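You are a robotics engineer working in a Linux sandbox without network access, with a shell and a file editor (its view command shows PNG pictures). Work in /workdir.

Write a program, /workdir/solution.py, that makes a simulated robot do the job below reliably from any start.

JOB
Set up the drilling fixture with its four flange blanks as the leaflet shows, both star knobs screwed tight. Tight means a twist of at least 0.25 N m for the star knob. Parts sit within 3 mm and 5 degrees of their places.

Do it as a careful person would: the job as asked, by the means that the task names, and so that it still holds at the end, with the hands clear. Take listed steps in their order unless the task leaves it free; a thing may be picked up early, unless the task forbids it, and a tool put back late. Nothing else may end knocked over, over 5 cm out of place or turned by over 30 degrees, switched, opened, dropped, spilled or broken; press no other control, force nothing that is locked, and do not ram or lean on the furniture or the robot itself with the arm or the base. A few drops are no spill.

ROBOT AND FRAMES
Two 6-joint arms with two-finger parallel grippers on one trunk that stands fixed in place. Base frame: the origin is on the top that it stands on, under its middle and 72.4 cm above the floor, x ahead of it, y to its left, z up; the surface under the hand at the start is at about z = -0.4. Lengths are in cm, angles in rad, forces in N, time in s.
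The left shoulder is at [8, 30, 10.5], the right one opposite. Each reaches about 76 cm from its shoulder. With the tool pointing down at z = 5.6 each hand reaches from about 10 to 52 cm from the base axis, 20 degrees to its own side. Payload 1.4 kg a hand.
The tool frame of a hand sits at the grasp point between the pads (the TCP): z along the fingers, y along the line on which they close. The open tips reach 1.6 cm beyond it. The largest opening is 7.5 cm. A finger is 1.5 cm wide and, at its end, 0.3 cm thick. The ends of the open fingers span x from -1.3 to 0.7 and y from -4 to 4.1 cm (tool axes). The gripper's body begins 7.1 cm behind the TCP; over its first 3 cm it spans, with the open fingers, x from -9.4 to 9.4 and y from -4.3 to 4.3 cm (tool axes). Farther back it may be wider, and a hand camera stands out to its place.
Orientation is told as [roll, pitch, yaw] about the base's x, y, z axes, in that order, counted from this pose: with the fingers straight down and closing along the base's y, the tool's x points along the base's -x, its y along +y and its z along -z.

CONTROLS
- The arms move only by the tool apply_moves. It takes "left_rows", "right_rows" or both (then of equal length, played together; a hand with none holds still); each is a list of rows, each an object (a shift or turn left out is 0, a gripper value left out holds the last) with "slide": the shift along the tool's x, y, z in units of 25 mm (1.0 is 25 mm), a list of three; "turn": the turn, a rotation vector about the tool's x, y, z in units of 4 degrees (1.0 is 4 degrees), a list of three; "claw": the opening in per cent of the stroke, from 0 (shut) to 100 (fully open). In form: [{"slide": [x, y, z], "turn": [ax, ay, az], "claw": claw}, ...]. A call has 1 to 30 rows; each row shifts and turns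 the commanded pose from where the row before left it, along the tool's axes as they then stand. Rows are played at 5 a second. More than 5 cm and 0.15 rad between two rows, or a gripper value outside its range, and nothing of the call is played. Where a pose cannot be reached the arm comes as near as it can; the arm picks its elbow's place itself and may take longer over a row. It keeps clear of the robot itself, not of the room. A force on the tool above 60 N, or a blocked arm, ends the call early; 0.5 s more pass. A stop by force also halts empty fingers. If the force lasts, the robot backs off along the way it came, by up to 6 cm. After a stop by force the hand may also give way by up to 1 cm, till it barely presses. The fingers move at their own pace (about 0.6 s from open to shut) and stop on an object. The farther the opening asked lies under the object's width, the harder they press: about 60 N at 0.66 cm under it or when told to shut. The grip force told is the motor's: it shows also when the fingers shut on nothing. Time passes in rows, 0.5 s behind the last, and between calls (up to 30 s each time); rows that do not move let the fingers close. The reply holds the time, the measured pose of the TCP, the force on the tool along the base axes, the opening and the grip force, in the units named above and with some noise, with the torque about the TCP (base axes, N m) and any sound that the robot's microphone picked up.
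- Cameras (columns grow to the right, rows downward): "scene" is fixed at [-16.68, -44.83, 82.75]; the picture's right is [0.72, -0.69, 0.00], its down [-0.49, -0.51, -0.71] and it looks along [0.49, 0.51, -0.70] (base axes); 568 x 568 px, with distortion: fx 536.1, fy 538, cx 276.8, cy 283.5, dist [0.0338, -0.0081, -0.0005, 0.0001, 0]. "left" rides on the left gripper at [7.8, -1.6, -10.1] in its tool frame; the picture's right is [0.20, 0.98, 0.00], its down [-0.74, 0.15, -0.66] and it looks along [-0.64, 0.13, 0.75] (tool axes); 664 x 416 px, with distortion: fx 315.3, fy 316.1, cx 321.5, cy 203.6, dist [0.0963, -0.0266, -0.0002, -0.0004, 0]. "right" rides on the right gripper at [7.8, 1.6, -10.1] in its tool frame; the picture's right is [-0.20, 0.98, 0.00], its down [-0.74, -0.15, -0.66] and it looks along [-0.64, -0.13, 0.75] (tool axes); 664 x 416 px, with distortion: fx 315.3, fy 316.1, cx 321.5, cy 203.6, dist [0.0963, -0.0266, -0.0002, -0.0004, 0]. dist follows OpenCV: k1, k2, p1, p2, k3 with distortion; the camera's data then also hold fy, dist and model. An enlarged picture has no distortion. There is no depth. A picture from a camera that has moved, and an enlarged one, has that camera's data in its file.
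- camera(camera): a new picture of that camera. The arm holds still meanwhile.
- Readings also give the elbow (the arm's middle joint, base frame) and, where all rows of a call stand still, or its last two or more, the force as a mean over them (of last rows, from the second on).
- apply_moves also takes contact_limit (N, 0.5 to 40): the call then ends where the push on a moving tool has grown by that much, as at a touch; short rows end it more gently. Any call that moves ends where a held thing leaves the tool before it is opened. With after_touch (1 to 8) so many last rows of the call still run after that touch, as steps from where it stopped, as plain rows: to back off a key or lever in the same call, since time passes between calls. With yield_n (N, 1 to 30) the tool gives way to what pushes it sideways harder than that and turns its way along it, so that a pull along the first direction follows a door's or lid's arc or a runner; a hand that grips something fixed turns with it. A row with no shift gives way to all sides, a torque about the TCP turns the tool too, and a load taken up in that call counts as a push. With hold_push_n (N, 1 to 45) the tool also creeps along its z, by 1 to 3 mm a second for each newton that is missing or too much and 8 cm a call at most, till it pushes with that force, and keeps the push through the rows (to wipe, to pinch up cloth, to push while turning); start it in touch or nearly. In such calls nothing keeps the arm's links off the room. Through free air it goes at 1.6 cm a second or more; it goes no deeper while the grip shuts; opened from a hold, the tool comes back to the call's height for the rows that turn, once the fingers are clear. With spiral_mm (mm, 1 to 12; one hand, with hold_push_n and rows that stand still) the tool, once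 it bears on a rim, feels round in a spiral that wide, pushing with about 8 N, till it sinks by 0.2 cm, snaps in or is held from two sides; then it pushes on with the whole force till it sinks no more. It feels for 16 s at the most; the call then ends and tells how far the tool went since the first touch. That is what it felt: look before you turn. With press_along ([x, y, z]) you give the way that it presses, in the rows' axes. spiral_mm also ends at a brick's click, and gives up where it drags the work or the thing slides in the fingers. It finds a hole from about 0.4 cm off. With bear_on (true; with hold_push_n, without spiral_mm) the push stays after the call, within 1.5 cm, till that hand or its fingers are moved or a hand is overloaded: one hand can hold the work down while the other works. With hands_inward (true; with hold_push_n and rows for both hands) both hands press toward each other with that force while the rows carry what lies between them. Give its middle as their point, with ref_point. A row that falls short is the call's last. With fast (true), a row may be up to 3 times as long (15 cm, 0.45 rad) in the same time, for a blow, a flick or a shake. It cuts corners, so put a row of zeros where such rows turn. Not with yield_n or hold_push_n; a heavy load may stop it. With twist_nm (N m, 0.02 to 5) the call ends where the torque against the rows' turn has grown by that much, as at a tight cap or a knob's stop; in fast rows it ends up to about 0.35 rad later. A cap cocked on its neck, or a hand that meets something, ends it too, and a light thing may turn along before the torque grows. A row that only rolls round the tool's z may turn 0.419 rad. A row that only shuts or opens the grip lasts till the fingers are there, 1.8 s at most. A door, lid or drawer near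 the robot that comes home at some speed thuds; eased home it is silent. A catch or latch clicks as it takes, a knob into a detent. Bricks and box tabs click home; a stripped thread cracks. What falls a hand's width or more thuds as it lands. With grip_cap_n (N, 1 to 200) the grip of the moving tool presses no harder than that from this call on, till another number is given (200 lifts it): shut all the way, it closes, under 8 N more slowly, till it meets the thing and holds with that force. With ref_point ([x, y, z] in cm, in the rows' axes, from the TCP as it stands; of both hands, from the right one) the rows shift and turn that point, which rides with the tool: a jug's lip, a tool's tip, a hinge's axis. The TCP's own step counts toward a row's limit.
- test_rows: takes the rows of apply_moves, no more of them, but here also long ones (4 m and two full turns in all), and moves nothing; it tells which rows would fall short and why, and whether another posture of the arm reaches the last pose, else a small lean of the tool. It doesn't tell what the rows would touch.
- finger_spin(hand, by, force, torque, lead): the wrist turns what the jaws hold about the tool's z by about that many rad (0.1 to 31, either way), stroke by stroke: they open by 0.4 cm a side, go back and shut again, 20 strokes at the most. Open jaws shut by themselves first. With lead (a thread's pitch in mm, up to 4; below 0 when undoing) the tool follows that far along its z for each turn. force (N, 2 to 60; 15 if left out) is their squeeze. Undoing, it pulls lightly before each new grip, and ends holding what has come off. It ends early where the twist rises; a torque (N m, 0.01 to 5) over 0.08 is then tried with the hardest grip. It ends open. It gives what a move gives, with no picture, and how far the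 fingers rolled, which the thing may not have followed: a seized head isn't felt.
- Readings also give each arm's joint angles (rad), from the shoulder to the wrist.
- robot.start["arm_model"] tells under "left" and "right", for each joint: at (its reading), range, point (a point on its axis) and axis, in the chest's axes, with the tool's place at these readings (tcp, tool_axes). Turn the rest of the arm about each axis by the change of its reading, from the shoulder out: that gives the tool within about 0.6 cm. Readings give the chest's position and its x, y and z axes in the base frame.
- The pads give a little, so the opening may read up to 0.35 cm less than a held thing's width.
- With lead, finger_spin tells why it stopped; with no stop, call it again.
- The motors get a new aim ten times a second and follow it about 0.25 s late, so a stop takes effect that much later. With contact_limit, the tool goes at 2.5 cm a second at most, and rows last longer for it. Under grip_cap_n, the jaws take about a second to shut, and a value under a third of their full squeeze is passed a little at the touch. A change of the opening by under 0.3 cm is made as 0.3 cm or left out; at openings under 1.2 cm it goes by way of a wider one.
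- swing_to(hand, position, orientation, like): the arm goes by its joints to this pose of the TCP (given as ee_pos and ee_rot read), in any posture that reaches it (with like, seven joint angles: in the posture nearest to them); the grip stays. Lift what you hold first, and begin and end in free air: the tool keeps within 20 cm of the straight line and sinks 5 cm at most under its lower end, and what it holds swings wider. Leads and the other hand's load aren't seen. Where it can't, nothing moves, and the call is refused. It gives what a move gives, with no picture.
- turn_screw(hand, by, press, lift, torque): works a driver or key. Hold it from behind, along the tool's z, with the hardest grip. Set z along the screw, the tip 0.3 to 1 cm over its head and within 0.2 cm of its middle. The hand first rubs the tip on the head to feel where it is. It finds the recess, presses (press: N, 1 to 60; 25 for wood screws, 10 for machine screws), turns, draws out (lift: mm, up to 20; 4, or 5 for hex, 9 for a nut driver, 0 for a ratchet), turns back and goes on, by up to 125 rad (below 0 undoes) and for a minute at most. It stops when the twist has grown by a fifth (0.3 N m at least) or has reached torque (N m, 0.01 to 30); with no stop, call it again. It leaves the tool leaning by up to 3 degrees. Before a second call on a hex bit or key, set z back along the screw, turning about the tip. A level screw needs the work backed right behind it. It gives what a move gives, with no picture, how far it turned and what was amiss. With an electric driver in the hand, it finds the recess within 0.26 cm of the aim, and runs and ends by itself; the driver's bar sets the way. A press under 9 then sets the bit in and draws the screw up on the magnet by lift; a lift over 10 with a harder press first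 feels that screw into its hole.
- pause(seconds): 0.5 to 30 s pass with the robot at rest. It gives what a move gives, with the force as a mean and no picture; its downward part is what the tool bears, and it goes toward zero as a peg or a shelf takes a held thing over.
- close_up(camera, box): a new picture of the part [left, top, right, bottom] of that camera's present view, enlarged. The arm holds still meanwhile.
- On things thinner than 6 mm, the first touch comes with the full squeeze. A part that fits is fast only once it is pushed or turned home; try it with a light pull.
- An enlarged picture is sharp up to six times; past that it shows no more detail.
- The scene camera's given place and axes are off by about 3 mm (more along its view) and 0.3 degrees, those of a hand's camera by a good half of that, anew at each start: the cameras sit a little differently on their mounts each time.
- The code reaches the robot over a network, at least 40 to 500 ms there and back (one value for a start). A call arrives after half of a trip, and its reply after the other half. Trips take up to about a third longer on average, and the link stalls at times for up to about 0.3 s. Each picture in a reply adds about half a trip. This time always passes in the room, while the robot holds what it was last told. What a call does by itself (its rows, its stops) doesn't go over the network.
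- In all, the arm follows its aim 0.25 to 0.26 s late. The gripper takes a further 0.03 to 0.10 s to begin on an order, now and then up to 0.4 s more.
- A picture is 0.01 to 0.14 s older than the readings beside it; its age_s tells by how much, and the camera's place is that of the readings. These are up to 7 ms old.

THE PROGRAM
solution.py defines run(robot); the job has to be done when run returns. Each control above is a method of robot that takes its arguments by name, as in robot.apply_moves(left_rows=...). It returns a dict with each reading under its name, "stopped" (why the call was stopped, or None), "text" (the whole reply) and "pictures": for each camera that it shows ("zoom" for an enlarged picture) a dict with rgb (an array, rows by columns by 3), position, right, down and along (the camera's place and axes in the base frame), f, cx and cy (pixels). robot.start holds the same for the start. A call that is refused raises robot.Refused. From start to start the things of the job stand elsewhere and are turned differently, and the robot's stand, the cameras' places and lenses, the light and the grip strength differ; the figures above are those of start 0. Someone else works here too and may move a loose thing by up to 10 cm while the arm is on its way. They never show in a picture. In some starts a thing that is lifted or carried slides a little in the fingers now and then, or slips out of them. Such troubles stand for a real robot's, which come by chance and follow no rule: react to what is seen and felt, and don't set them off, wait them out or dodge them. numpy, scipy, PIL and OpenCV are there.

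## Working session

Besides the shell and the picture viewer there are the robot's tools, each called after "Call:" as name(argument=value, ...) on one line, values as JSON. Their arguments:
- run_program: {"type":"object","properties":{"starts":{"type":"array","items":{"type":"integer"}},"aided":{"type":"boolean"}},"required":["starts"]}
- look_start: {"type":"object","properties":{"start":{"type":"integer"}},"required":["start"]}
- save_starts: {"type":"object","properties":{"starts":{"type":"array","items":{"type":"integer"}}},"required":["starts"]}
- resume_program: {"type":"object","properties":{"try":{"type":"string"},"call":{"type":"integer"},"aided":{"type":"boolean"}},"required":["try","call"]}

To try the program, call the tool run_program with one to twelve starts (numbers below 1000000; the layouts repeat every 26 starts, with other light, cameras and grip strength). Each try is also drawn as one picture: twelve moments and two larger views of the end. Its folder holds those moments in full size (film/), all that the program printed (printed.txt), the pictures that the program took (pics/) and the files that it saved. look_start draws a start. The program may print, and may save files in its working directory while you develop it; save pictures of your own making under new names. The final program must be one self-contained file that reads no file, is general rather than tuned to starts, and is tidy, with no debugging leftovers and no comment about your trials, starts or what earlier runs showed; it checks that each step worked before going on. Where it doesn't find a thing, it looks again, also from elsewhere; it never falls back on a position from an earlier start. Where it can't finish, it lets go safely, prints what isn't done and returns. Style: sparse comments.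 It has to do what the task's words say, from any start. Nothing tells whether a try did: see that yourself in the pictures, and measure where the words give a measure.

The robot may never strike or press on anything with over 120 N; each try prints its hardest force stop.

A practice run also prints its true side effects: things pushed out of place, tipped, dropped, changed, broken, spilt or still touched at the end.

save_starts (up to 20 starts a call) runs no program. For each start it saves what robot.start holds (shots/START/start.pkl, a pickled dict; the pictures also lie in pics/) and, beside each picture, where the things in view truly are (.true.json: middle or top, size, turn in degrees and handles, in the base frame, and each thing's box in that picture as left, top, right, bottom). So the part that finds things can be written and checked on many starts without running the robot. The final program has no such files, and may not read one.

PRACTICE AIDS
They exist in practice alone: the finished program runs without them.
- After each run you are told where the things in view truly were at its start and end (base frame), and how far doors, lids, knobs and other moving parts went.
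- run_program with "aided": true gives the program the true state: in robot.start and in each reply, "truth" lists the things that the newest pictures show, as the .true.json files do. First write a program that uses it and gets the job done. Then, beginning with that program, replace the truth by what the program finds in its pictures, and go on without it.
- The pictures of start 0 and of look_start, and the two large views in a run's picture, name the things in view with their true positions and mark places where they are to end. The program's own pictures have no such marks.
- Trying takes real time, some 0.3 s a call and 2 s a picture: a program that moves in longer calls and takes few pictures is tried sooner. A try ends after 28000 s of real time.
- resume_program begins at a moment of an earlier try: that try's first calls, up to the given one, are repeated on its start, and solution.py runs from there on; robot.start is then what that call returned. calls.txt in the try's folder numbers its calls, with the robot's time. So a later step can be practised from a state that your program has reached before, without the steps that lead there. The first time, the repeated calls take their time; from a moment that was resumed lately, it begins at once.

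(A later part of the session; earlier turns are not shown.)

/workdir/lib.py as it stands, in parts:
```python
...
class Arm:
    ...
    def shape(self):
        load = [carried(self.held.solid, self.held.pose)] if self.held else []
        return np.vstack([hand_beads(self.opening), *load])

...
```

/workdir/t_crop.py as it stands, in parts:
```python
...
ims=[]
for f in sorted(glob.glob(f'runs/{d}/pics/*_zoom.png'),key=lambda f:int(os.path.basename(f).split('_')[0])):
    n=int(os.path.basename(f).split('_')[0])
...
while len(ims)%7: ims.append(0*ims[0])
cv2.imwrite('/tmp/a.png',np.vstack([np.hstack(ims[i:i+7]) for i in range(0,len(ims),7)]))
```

View /workdir/runs/047_start318/film.png

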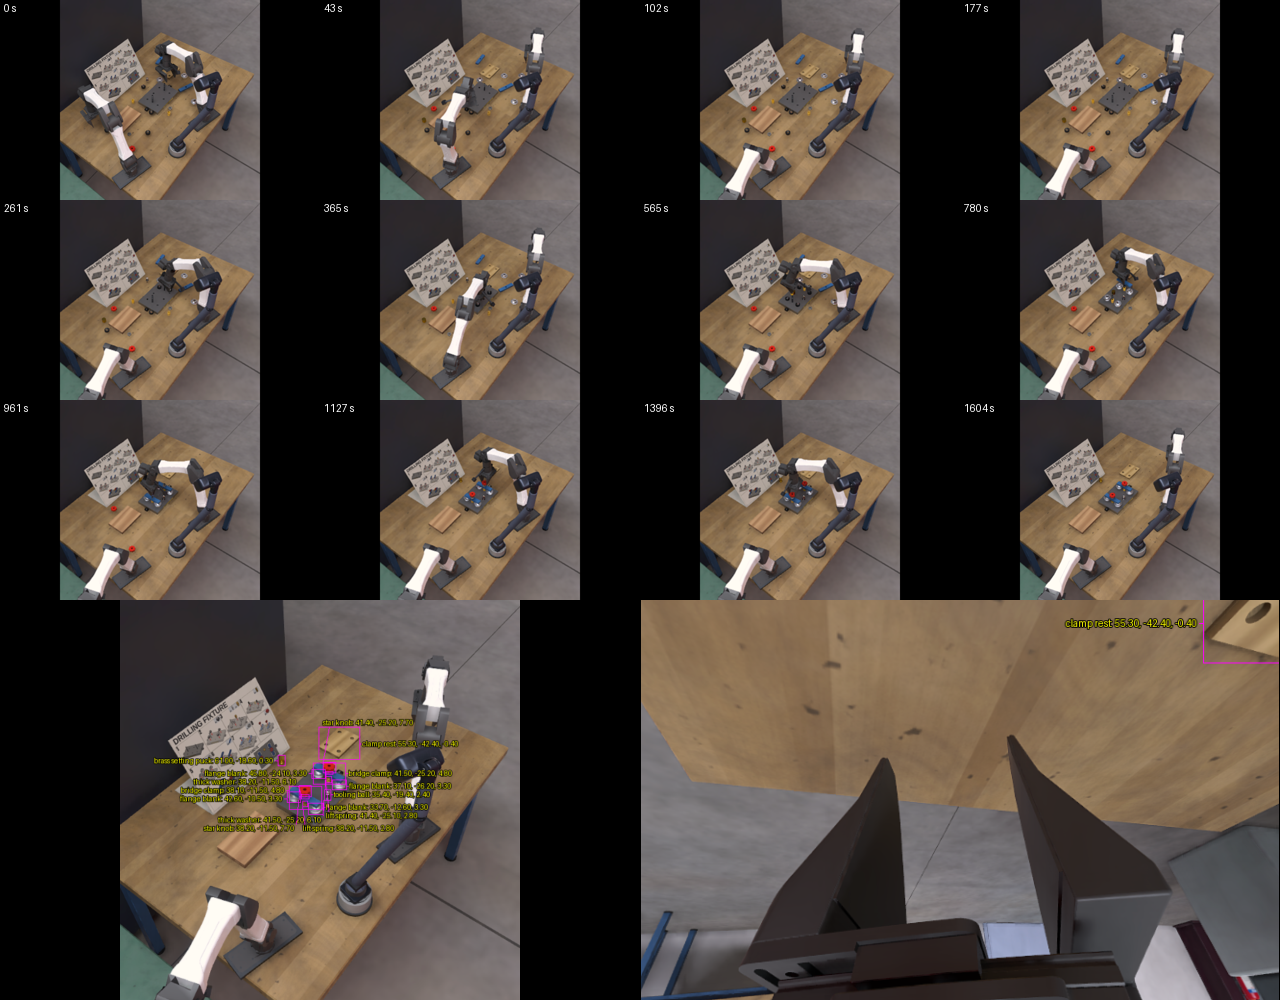

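View /workdir/runs/047_start320/film.png

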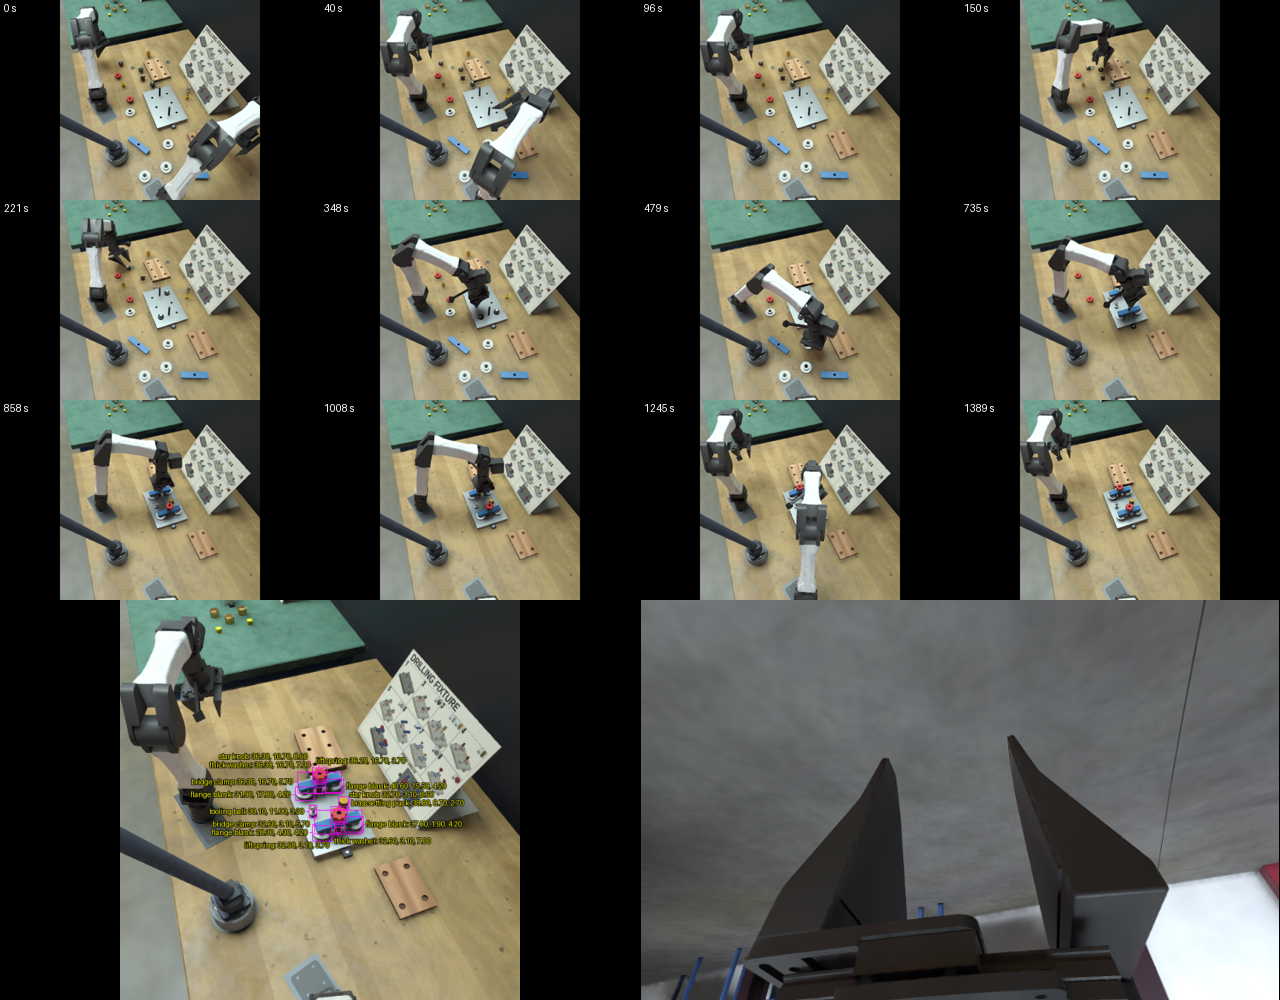

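```bash
cd /workdir && ls src && sed -n '/^# -* handling the parts/,/^# -* the star knobs/p' solution.py && sed -n '/^# -* the job/,/^def recover/p' solution.py
```

```text
10_base.py
20_kin.py
25_clear.py
30_shapes.py
35_parts.py
40_view.py
50_room.py
55_calib.py
58_route.py
60_arm.py
65_find.py
70_spot.py
75_survey.py
80_plan.py
85_handle.py
87_knob.py
90_job.py
95_run.py
# ---------------------------------------------------------------- handling the parts

GRIP_FORCE = 30
STAND_OFF = 0.6


class Seat(Site):
    """A part's place on the fixture. It slides there by 'depth' from where it engages, the last 'slack' by itself."""
    care = 45

    def __init__(self, plate, kind, at, height, depth, slack):
        super().__init__(kind, plate @ frame([*at, height], about(2, PI / 2)))
        self.depth, self.slack, self.rise = depth, slack, depth + 1.5

    def holds(self, thing):
        off = difference(self.pose, resting(thing) if self.kind in ('washer', 'spring') else thing.pose)
        return (thing.kind == self.kind and norm(off[:2]) < 0.3 and abs(off[2]) < 0.25 + self.slack / 2 and
                abs(thing.pose[2, 2]) > 0.99)


def nearest(poses, to):
    return poses[np.einsum('kij,ij->k', poses[:, :3, :3], to[:3, :3]).argmax()]


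def resting(thing):
    """The part's pose, freed of a tilt that is only the fit's scatter."""
    pose = thing.pose
    if thing.kind in ('washer', 'spring') and pose[2, 2] < -0.3:
        pose = thing.flipped().pose
    return swayed(thing.solid, pose, np.r_[0, 0, 0, rotvec(turn_onto(pose[:3, 2], EZ))]) if pose[2, 2] > 0.955 else pose


def site_of(room, thing):
    pose = resting(thing)
    site = Site(thing.kind, shifted(pose, max(room.level - apply(pose, thing.solid.hull)[:, 2].min(), 0) * EZ), thing)
    x, y, z = apply(inverse(room.plate), pose[:3, 3])
    if cdist([(x, y)], STUDS).min() < 0.7:
        site.rise = max(site.rise, STUD_HEIGHT + 1.2 - z)
    return site


def edges_in_sight(arm, q, thing, covered=True):
    covers = [(other.solid, other.pose) for other in arm.room.near(thing, loose=True) if covered]
    return len(outline(arm.outlook(q), thing.solid, thing.pose, covers)[0])


def is_hidden(arm, q, thing):
    return edges_in_sight(arm, q, thing) < 0.55 * edges_in_sight(arm, q, thing, covered=False)


def spot(survey, arm, thing):
    """Looks at a loose part from close by and brings its pose up to date."""
    room, centre, covers = arm.room, thing.centre(), arm.room.near(thing, loose=True)
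    view = arm.look(centre, thing.solid.reach + 3.5)
    view = unexplained(room, view) if room.over_plate(centre) else room.bare(view)
    near = view.facing(centre, 1.25 * thing.solid.reach + 1.2, 24)

    def best_fit(starts):
        return max((refit(near, Thing(thing.kind, pose), covers) for pose in starts), key=lambda t: t.merit)

    found = best_fit(thing.pose @ frame(x * EX) for x in ((0, -1.2, 1.2) if thing.kind == 'clamp' else [0]))
    if found.score < 0.55:
        steps = itertools.product(np.linspace(-1.2, 1.2, 5), repeat=2)
        aside = best_fit(shifted(thing.pose, near.pose[:3, :2] @ step) for step in steps)
        found = aside if aside.score > 0.57 else found
    rival = found.score < 0.7 and identify(room, view, centre, [thing.kind], 2.2)
    if rival and rival.merit > 1.1 * found.merit and all(
            norm(other.centre() - rival.centre()) > 1.5 for other in room.loose
            if other is not thing and other.kind == thing.kind):
        found = rival
    if thing.kind in ('pin', 'clamp'):
        found = right_way_up(near, found, covers)
    if found.score < 0.42 or found.shown < min(0.25, 0.7 / thing.solid.reach) or not room.has_room_for(found):
        survey.refute(thing)
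        survey.note(arm.look())
        raise Trouble('the %s is not where it was' % thing.kind)
    moved = norm(found.centre() - centre) + 5 * angle_between(resting(found)[:3, 2], resting(thing)[:3, 2])
    thing.pose, thing.eye, thing.quality, thing.weight = found.pose, found.eye, found.quality, max(thing.weight, 0.6)
    return moved


def approach(survey, move):
    """Takes the open hand to above the part; returns whether the move still suits what it sees there."""
    arm, thing = move.arm, move.source.thing
    blocks = arm.room.blocks(without=[thing])
    opening = min((min(move.width + extra, arm.STROKE) for extra in (1.0, 1.4, 2.0)),
                  key=lambda o: crowding(placed(move.tool[None], wary_hand(o)), blocks)[0] - o -
                  9 * min(arm.body_clearance(arm.joints_for(move.tool), hand_beads(o), []), 2.5))
    arm.rig.use(arm)
    above = lookout = arm.joints_for(shifted(move.tool, move.source.rise * way_out(move.tool)))
    if is_hidden(arm, above, thing):
        lookout = max([above, *arm.viewpoints(thing.centre(), 17, 28)[:40]],
                      key=lambda q: edges_in_sight(arm, q, thing) / (1 + 0.1 * abs(q - above).max()))
    arm.travel(lookout, opening)
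    moved = spot(survey, arm, thing)
    tool = nearest(site_of(arm.room, thing).poses() @ inverse(move.hold), move.tool)
    before, now = price_approach(arm, np.array([move.tool, tool]), np.full(2, move.width), move.source.rise, blocks)
    suits = moved < 3 and (now < before + 12 or moved < 0.7 + 0.4 * thing.setbacks)
    thing.setbacks += not suits
    if suits and lookout is not above:
        arm.travel(above)
    return suits


def pick(survey, move):
    arm, thing, out, opening = move.arm, move.source.thing, way_out(move.tool), move.arm.opening

    def aim():
        return nearest(Site(thing.kind, resting(thing), thing).poses() @ inverse(move.hold), move.tool)

    tool = aim()
    try:
        arm.glide([shifted(tool, 0.9 * move.source.rise * out), shifted(tool, 0.9 * out)])
        from_above = unit(arm.outlook(arm.q).pose[:3, 3] - thing.centre())[2] > 0.3
        if from_above and not is_hidden(arm, arm.q, thing) and spot(survey, arm, thing) > 1.3:
            raise Trouble('the %s has moved' % thing.kind)
        tool = aim()
        arm.settle(tool, 0.2 if move.awkward else 0.12)
        arm.grip(0, grip_cap_n=GRIP_FORCE)
        if not any(-0.55 < arm.opening - grip[0] < 0.35 + 0.8 * move.awkward for grip in GRIPS[thing.kind]):
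            arm.grip(opening)
            raise Trouble('the fingers missed the %s' % thing.kind)
        gripped = arm.pose()
        arm.held = Thing(thing.kind, inverse(gripped) @ tool @ move.hold)
        arm.held.pose[1, 3], arm.held.width, arm.held.score = move.hold[1, 3], arm.opening, 0.6
        survey.last_taken = thing.kind
        survey.forget(thing)
    finally:
        arm.glide([shifted(tool, move.source.rise * out)], free=False)
    if norm(difference(gripped, arm.pose())[:3]) < 0.9:
        let_go(arm, move.source.rise)
        survey.add(thing)
        raise Trouble('the %s is caught on something' % thing.kind)
    measure_held(arm)


def line_of_sight(arm):
    return unit(arm.held.centre() - arm.calibration.mount[:3, 3])


def measure_held(arm):
    """Finds out how the part sits between the fingers; returns how far it has slid."""
    held = arm.held
    if not arm.holds_on():
        raise Trouble('the %s has slipped out' % held.kind)
    view = arm.look(apply(arm.pose(), held.centre()), 1.3 * held.solid.reach + 1.3)
    view.pose = arm.calibration.mount
    near = view.facing(held.centre(), held.solid.reach + 1.3, 40)
    covers = [Thing(t.kind, inverse(arm.pose()) @ t.pose, t.solid) for t in arm.room.furniture if t.kind == 'stud']
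    axis = held.pose[:3, 2]
    square = swayed(held.solid, held.pose, np.r_[0, 0, 0, rotvec(turn_onto(axis, axis * [1, 0, 1]))])
    likely = [held.pose] + [square] * (abs(held.pose[1, 2]) > 0.08).item()
    if held.kind == 'knob':
        likely += [held.pose @ frame(R=about(2, turn)) for turn in (-0.26, 0.26)]
    others = [frame([x, 0, 1.2 + z], about(1, turn)) @ shifted(square, -1.2 * EZ)
              for x, z, turn in itertools.product((0, -0.4, 0.4), (0, 0.4, -0.4, 0.8), (0, -0.25, 0.25))]
    along = (EX if held.kind == 'clamp' else EZ) * held.solid.reach
    others += [square @ frame(share * along) for share in np.linspace(-0.65, 0.65, 14)]
    sigma = (0.3, 0.05, 0.3, 0.03, 0.12, 0.05)
    fits = [refit(near, held, covers, sigma, 0.07, 1.0)]
    for starts in (likely, others):
        fits += [refit(near, Thing(held.kind, pose), covers, sigma, 0.25, 1.0) for pose in starts]
        best = max(fits, key=lambda found: found.score + 0.02 * (found in fits[:2]))
        if best.score > max(0.75 * held.score, 0.38):
            break
    if best.score < 0.3:
        raise Trouble('the %s does not show between the fingers' % held.kind)
    step, sight = best.centre() - held.centre(), line_of_sight(arm)
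    turn = angle_between(best.pose[:3, 2], held.pose[:3, 2])
    scatter = 0.5 * (step @ sight) * sight * (norm(np.cross(step, sight)) < 0.07)
    held.pose, held.score = shifted(best.pose, -scatter), best.score
    return norm(step) + 4 * turn


def bring(arm, site, check=True):
    """Carries the held part to above a site; returns the tool's pose for setting it down there."""
    for _ in range(3):
        (price,), (tool,) = price_site(arm, site, arm.held.pose[None], np.array([arm.opening]))
        if price >= NEVER:
            raise Trouble('the %s cannot be set down as it is held' % site.kind)
        arm.travel(arm.joints_for(shifted(tool, site.rise * EZ)))
        if not check or measure_held(arm) < 0.4:
            break
    return nearest(site.poses() @ inverse(arm.held.pose), tool)


def let_go(arm, rise):
    held, arm.held = arm.held, None
    thing = Thing(held.kind, arm.pose() @ held.pose)
    arm.grip(min(held.width + 1.2, arm.STROKE))
    arm.glide([shifted(arm.pose(), rise * way_out(arm.pose()))], free=False)
    return thing


def put_down(survey, arm, site, check=True):
    tool = bring(arm, site, check)
    arm.glide([shifted(tool, 0.7 * EZ)], free=False)
    arm.glide([shifted(tool, -0.2 * EZ)], step=0.2, free=False)
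    thing = let_go(arm, site.rise)
    thing.quality, thing.eye = survey.SETTLED / 2, arm.pose()[:3, 3]
    survey.add(thing)
    spot(survey, arm, thing)


def misfit(arm, seat, above):
    """Shift and turn, in the base's axes, from the held part to a pose above its seat."""
    part = arm.pose() @ arm.held.pose
    R = nearest(seat.poses(), part)[:3, :3] if seat.kind == 'clamp' else upright(part)[:3, :3]
    return np.r_[seat.pose[:3, 3] + above * EZ - part[:3, 3], rotvec(R @ part[:3, :3].T)]


def tool_over(arm, seat, above):
    part, off = arm.pose() @ arm.held.pose, misfit(arm, seat, above)
    return frame(part[:3, 3] + off[:3], rot(off[3:]) @ part[:3, :3]) @ inverse(arm.held.pose)


def line_up(arm, seat):
    """Sets the joints so that lowering the shoulder alone takes the part into its seat's mouth."""
    mouth = {'washer': 0.035, 'knob': 0.04, 'clamp': 0.045}.get(seat.kind, 0.06)
    allowed = np.array([mouth, mouth, 1, 0.02, 0.02, 0.02 if seat.kind == 'clamp' else 1])
    for attempt in range(12):
        off = misfit(arm, seat, seat.depth)
        J = arm.jacobian((arm.pose() @ arm.held.pose)[:3, 3])
        swept = (np.eye(6) - np.outer(J[:, 1] / J[2, 1], np.eye(6)[2])) / (allowed * (1 + attempt / 8))[:, None]
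        if norm(swept @ off) < 1.2 and off[2] < -0.1:
            return
        step = fewest_joints(swept @ J, swept @ off,
                             ([5], [3, 5], [4, 5], [3, 4, 5], [0, 3, 4, 5], [2, 3, 4, 5], [0, 2, 3, 4, 5]))
        gap = J[2] @ step - off[2]
        if not 0.25 < gap < 1.0:
            step[1] = (STAND_OFF - gap) / J[2, 1]
        arm.move([arm.q + step])
        arm.sight_plate(arm.look(), learn=False)


def lower_shoulder(arm, by):
    tip = (arm.pose() @ arm.held.pose)[:3, 3]
    step = -by / arm.jacobian(tip)[2, 1] * np.eye(6)[1]
    arm.play(arm.led(np.linspace(arm.q, arm.q + step, 3 + int(abs(by) / 0.25))[1:]))


def engage(arm, seat):
    """Brings the held part into the mouth of its seat, feeling along the way in which the camera is least sure."""
    if not arm.sight_plate(arm.look()):
        raise Trouble('the plate does not show')
    arm.regain_track()
    for farther in (0, 0.12, -0.15, 0.32, -0.35, 0, 0.55, -0.55):
        arm.glide([tool_over(arm, seat, seat.depth + STAND_OFF)])
        arm.sight_plate(arm.look(), learn=False)
        measure_held(arm)
        seen, arm.held.pose = arm.held.pose, shifted(arm.held.pose, farther * line_of_sight(arm))
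        line_up(arm, seat)
        for push in (0.5, 0.9):
            lower_shoulder(arm, push + max(farther, 0) - misfit(arm, seat, seat.depth)[2])
            if misfit(arm, seat, seat.depth)[2] > 0.3 + 0.7 * max(farther, 0):
                return
        arm.held.pose = seen
        arm.glide([shifted(arm.pose(), 0.9 * EZ)], free=False)
    raise Trouble('the %s does not find its seat' % seat.kind)


def push_home(arm, seat):
    """Slides the engaged part down, rocking it where it sticks."""
    track = tool_over(arm, seat, 0)

    def tool_at(height):
        return shifted(track, (seat.pose[2, 3] + height - (track @ arm.held.pose)[2, 3]) * EZ)

    if seat.depth > 1.5:
        arm.glide([tool_at(1.0)], step=0.4, free=False)
    for push, rocking in ((0.1, 0), (0.6, 0), (0.8, 0.03), (1.4, 0.06)):
        if rocking:
            goal = tool_at(-misfit(arm, seat, 0)[2] - push)
            ways = [rocking * about(2, a)[0] for a in np.arange(0, 4 * PI, 1.0)]
            arm.glide([frame(goal[:3, 3] + 4 * way, rot(way) @ goal[:3, :3]) for way in ways], step=0.3, free=False)
        arm.glide([tool_at(seat.slack - push)], step=0.2, free=False)
        arm.sight_plate(arm.look(), learn=False)
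        measure_held(arm)
        off = misfit(arm, seat, 0)
        if norm(off[:2]) > 0.9:
            break
        if -off[2] < 0.12 + 1.5 * seat.slack + min(push, 0.8) / 3:
            return
        if seat.kind == 'clamp':
            track = tool_over(arm, seat, 0)
    raise Trouble('the %s does not go home' % seat.kind)


def inspect(arm, thing):
    """What the hand camera shows of a part on the fixture."""
    arm.sight_plate(arm.look(), learn=False, extra=[thing])
    near = arm.look(thing.centre(), thing.solid.reach + 1.5).facing(thing.centre(), thing.solid.reach + 1, 30)
    starts = [thing.pose]
    if thing.kind == 'knob':
        starts = [thing.pose @ frame(z * EZ, about(2, turn)) for z in (0, 0.4, -0.4) for turn in (0, -0.26, 0.26)]
    return max((refit(near, Thing(thing.kind, pose), arm.room.near(thing), (0.1, 0.1, 0.3, 0.03, 0.03, 0.15), 0.25)
                for pose in starts), key=lambda found: found.score)


def fit(survey, arm, seat):
    tool = bring(arm, seat)
    try:
        engage(arm, seat)
        push_home(arm, seat)
    except Trouble:
        if arm.holds_on():
            arm.failures.append(tool)
            arm.rise_to(tool[2, 3] + seat.rise)
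            raise
    least = 0.3 if arm.holds_on() else 0.55
    let_go(arm, max(seat.rise, 3))
    found = inspect(arm, Thing(seat.kind, seat.pose))
    if found.score < least or not seat.holds(found):
        survey.doubt(seat.centre(), 8)
        if found.score > 0.55:
            survey.add(found)
        survey.note(arm.look())
        raise Trouble('the %s does not sit right' % seat.kind)
    arm.room.fitted.append(Thing(seat.kind, seat.pose))


# ---------------------------------------------------------------- the star knobs
# ---------------------------------------------------------------- the job

# The leaflet's steps: part, places, height above the plate, and the seat's depth and slack.
STEPS = [('pin', PIN_HOLES, -1.4, 1.4, 0), ('ball', [BALL_HOLE], -1.4, 1.4, 0), ('puck', [PUCK_HOLE], -1.4, 1.4, 0),
         ('spring', STUDS, 0, STUD_HEIGHT, 0.45), ('flange', PIN_HOLES, 1.0, 1.3, 0.05),
         ('clamp', STUDS, 2.6, STUD_HEIGHT - 3.2, 0.05), ('washer', STUDS, 4.5, STUD_HEIGHT - 4.5, 0.35),
         ('knob', STUDS, THREAD_START, STUD_HEIGHT - THREAD_START, 0.1)]


def next_move(survey, seats):
    """The best move toward filling the seats: straight there, by way of the table, or of a part that is in the way."""
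    rig = survey.rig
    planner, loose = Planner(rig), [site_of(rig.room, thing) for thing in rig.room.loose]
    sources = [site for site in loose if site.kind == seats[0].kind]
    sources = [site for site in sources if rig.room.over_plate(site.centre())] or sources
    if not sources:
        raise Trouble('no %s is to be found' % seats[0].kind)
    moves = [[planner.carry(source, seat) for seat in seats] for source in sources]
    pairs = zip(*linear_sum_assignment([[min(move.price, 40) for move in row] for row in moves]))
    best = min((moves[i][j] for i, j in pairs),
               key=lambda move: move.price + 2 * (move.price < NEVER and move.arm.parked))
    if best.price > 22:
        best = cheapest(best, *(planner.relay(source, seats, planner) for source in sources))
    if best.price > 30:
        best = cheapest(best, *(Planner(rig, awkward=True).relay(source, seats, planner) for source in sources))
    if best.price > 90:
        for site in loose:
            if 0 < min(norm(site.centre() - other.centre()) for other in sources + seats) < SOLIDS[site.kind].reach + 5:
                targets = planner.free_sites(site.kind, LAYING_TILTS[site.kind], 12)
                move = cheapest(*(planner.carry(site, target) for target in targets))
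                move.price += 70
                best = cheapest(best, move)
    if best.price >= NEVER:
        for source in sources:
            source.thing.setbacks += 1
            if source.thing.weight < survey.SETTLED or source.thing.setbacks > 5:
                survey.refute(source.thing)
        raise Trouble('no %s can be taken to its place' % seats[0].kind)
    return best


def lay_aside(survey, arm):
    sites = Planner(arm.rig).free_sites(arm.held.kind, LAYING_TILTS[arm.held.kind], 40)
    put_down(survey, arm, min(sites, key=lambda site: price_site(
        arm, site, arm.held.pose[None], np.array([arm.opening]))[0][0] - 3 * site.pose[2, 2]), check=False)


def recover(survey, arm):
```

```bash
cd /workdir && cat > t_seq.py <<'E'
# t_seq.py run first last [step] [wide]: montage of the program's pictures
import sys,glob,os,cv2,json,numpy as np
d='runs/'+sys.argv[1];a,b=int(sys.argv[2]),int(sys.argv[3]);step=int(sys.argv[4]) if len(sys.argv)>4 else 1
wide=len(sys.argv)>5
fs=sorted(glob.glob(d+'/pics/*_zoom.png'),key=lambda f:int(os.path.basename(f).split('_')[0]))
fs=[f for f in fs if a<=int(os.path.basename(f).split('_')[0])<=b]
I=[]
for f in fs:
    im=cv2.imread(f)
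    if wide and im.shape[1]<1.5*im.shape[0]: continue
    im=(255*(im/255.)**.75).astype(np.uint8);im=cv2.resize(im,(int(im.shape[1]*200/im.shape[0]),200),interpolation=cv2.INTER_AREA)
    cv2.putText(im,os.path.basename(f).split('_')[0],(4,14),0,.5,(0,255,0),1);I.append(im)
I=I[::step];rows=[[]]
for i in I:
    if sum(j.shape[1] for j in rows[-1])+i.shape[1]>1620: rows.append([])
    rows[-1].append(i)
W=max(sum(j.shape[1] for j in r) for r in rows)
cv2.imwrite(os.environ.get('O','/tmp/a.png'),np.vstack([np.hstack(r+[np.zeros((200,W-sum(j.shape[1] for j in r),3),np.uint8)]) for r in rows]))
E
ls runs/047_start318/pics | tail -2; python t_seq.py 047_start318 150 345 4 w; O=/tmp/b.png python t_seq.py 047_start320 20 140 2 w
```

```text
872_zoom.json
872_zoom.png
```

View /tmp/a.png

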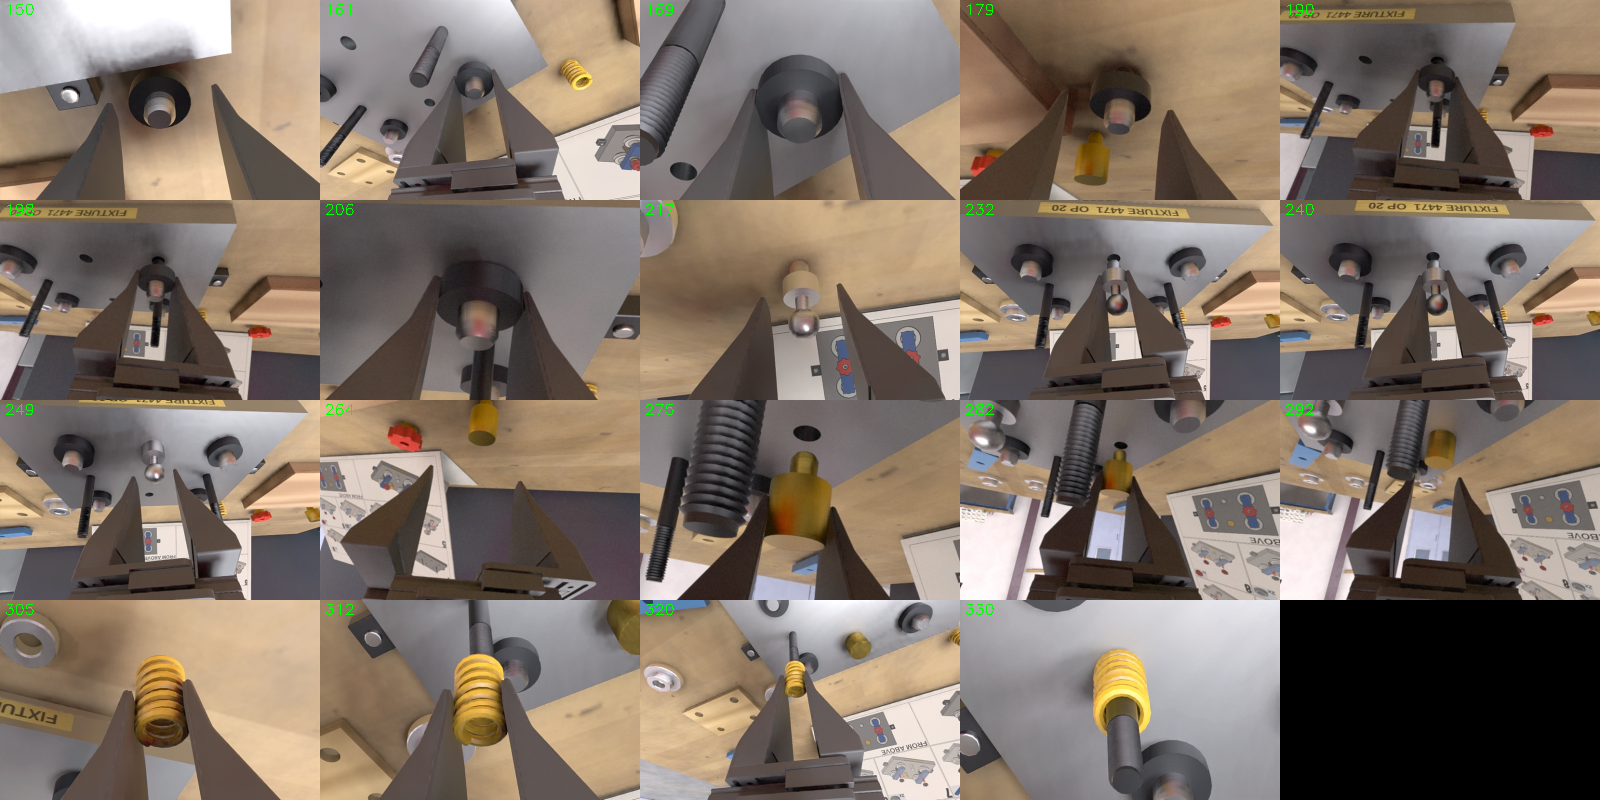

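```bash
cd /workdir && python t_seq.py 047_start318 335 720 6 w
```

```text
(no output)
```

View /tmp/a.png

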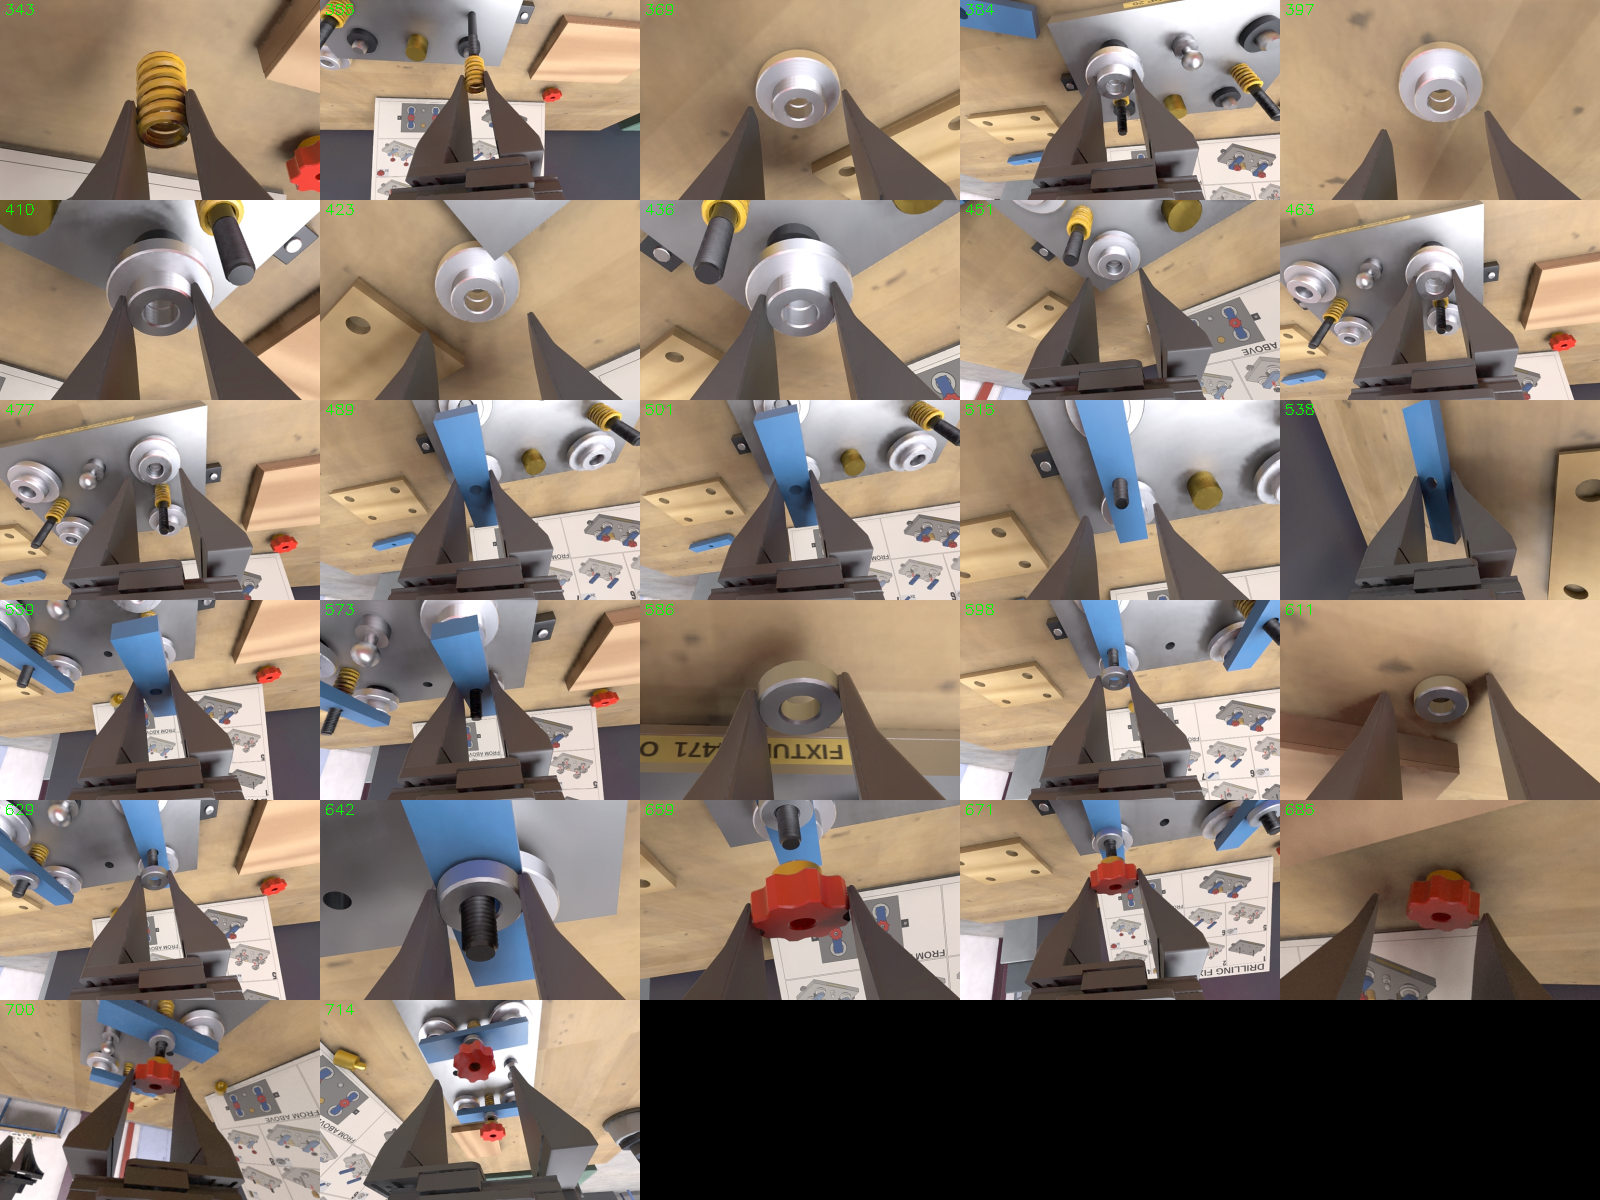

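```bash
cd /workdir && python t_seq.py 047_start318 515 560 1; sed -n 486,532p runs/047_start318/calls.txt | tr '\n' '|'
```

```text
486 833.7 s apply_moves|487 835.2 s apply_moves|488 836.8 s apply_moves|489 838.3 s apply_moves|490 840.7 s apply_moves|491 840.9 s close_up|492 844.7 s apply_moves|493 846.3 s apply_moves|494 847.2 s swing_to|495 849.0 s apply_moves|496 849.2 s close_up|497 854.8 s apply_moves|498 855.0 s close_up|499 857.4 s apply_moves|500 857.7 s close_up|501 859.5 s apply_moves|502 861.0 s apply_moves|503 862.5 s apply_moves|504 864.0 s apply_moves|505 865.6 s apply_moves|506 867.1 s apply_moves|507 869.2 s apply_moves|508 869.5 s close_up|509 873.4 s apply_moves|510 873.6 s close_up|511 874.1 s close_up|512 875.3 s swing_to|513 877.0 s apply_moves|514 877.3 s close_up|515 877.8 s close_up|516 879.5 s apply_moves|517 879.8 s close_up|518 881.6 s apply_moves|519 881.8 s close_up|520 883.6 s apply_moves|521 883.8 s close_up|522 886.4 s apply_moves|523 889.0 s apply_moves|524 891.5 s apply_moves|525 891.7 s close_up|526 892.2 s close_up|527 894.0 s apply_moves|528 896.5 s apply_moves|529 896.7 s close_up|530 897.2 s close_up|531 901.3 s apply_moves|532 901.6 s close_up|
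```

View /tmp/a.png

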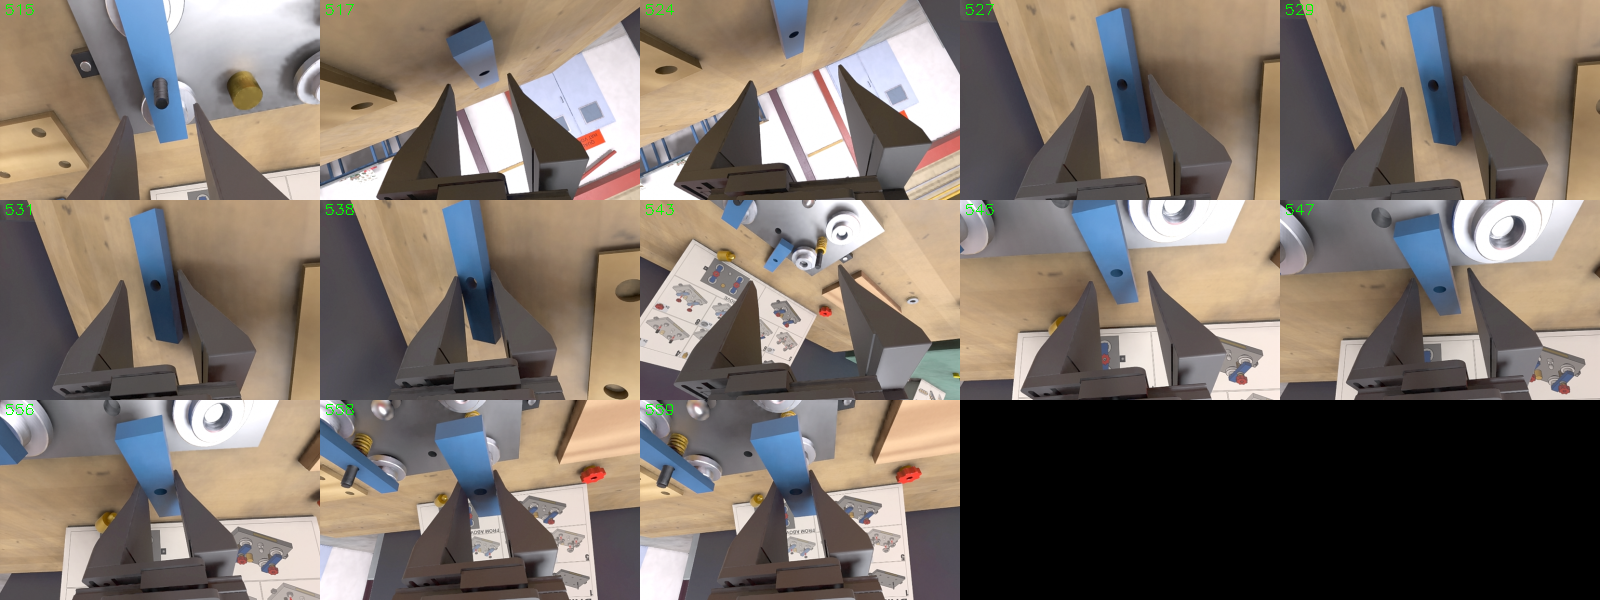

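View /tmp/b.png

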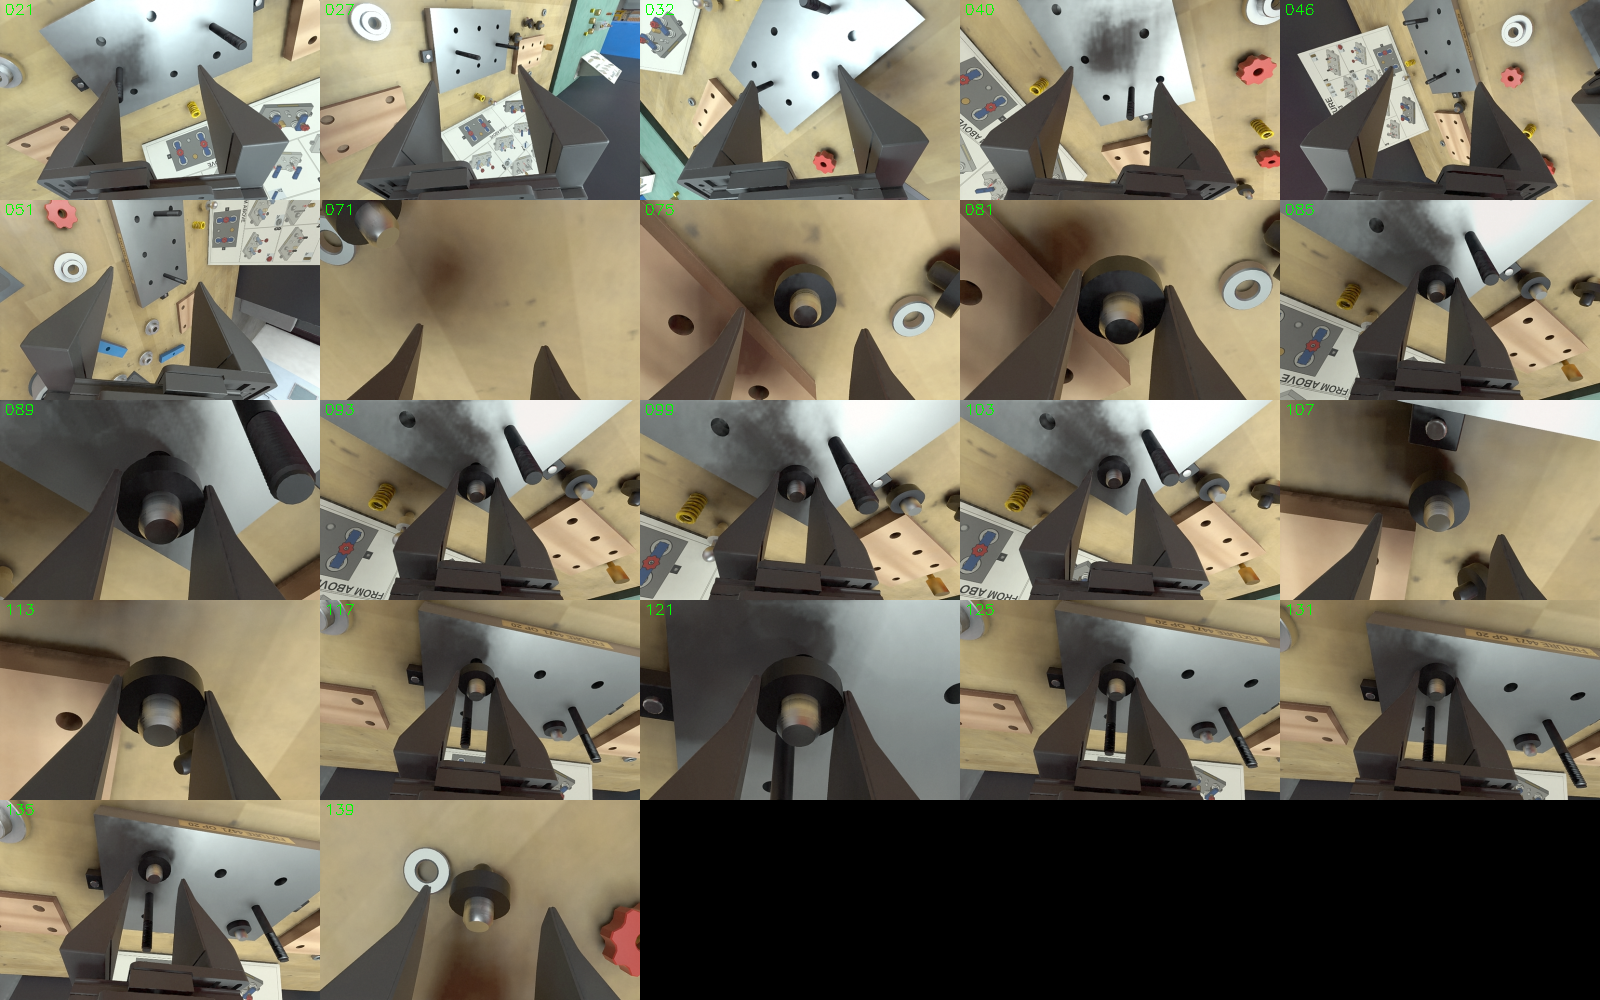

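```bash
cd /workdir && python - <<'E'
import glob,cv2,numpy as np
ims=[]
for f in sorted(glob.glob('runs/047_start320/film/*')):
    im=cv2.imread(f);h,w=im.shape[:2]
    im=im[int(.15*h):int(.7*h),int(.33*w):int(.68*w)];im=cv2.resize(im,(400,400),interpolation=cv2.INTER_CUBIC)
    cv2.putText(im,f.split('/')[-1],(4,14),0,.5,(0,255,0),1);ims.append(im)
print(h,w)
ims=[ims[i] for i in (0,2,3,4,5,6,7,11)]
cv2.imwrite('/tmp/b.png',np.vstack([np.hstack(ims[i:i+4]) for i in range(0,8,4)]))
E
python t_seq.py 047_start320 139 640 7 w
```

```text
400 640
```

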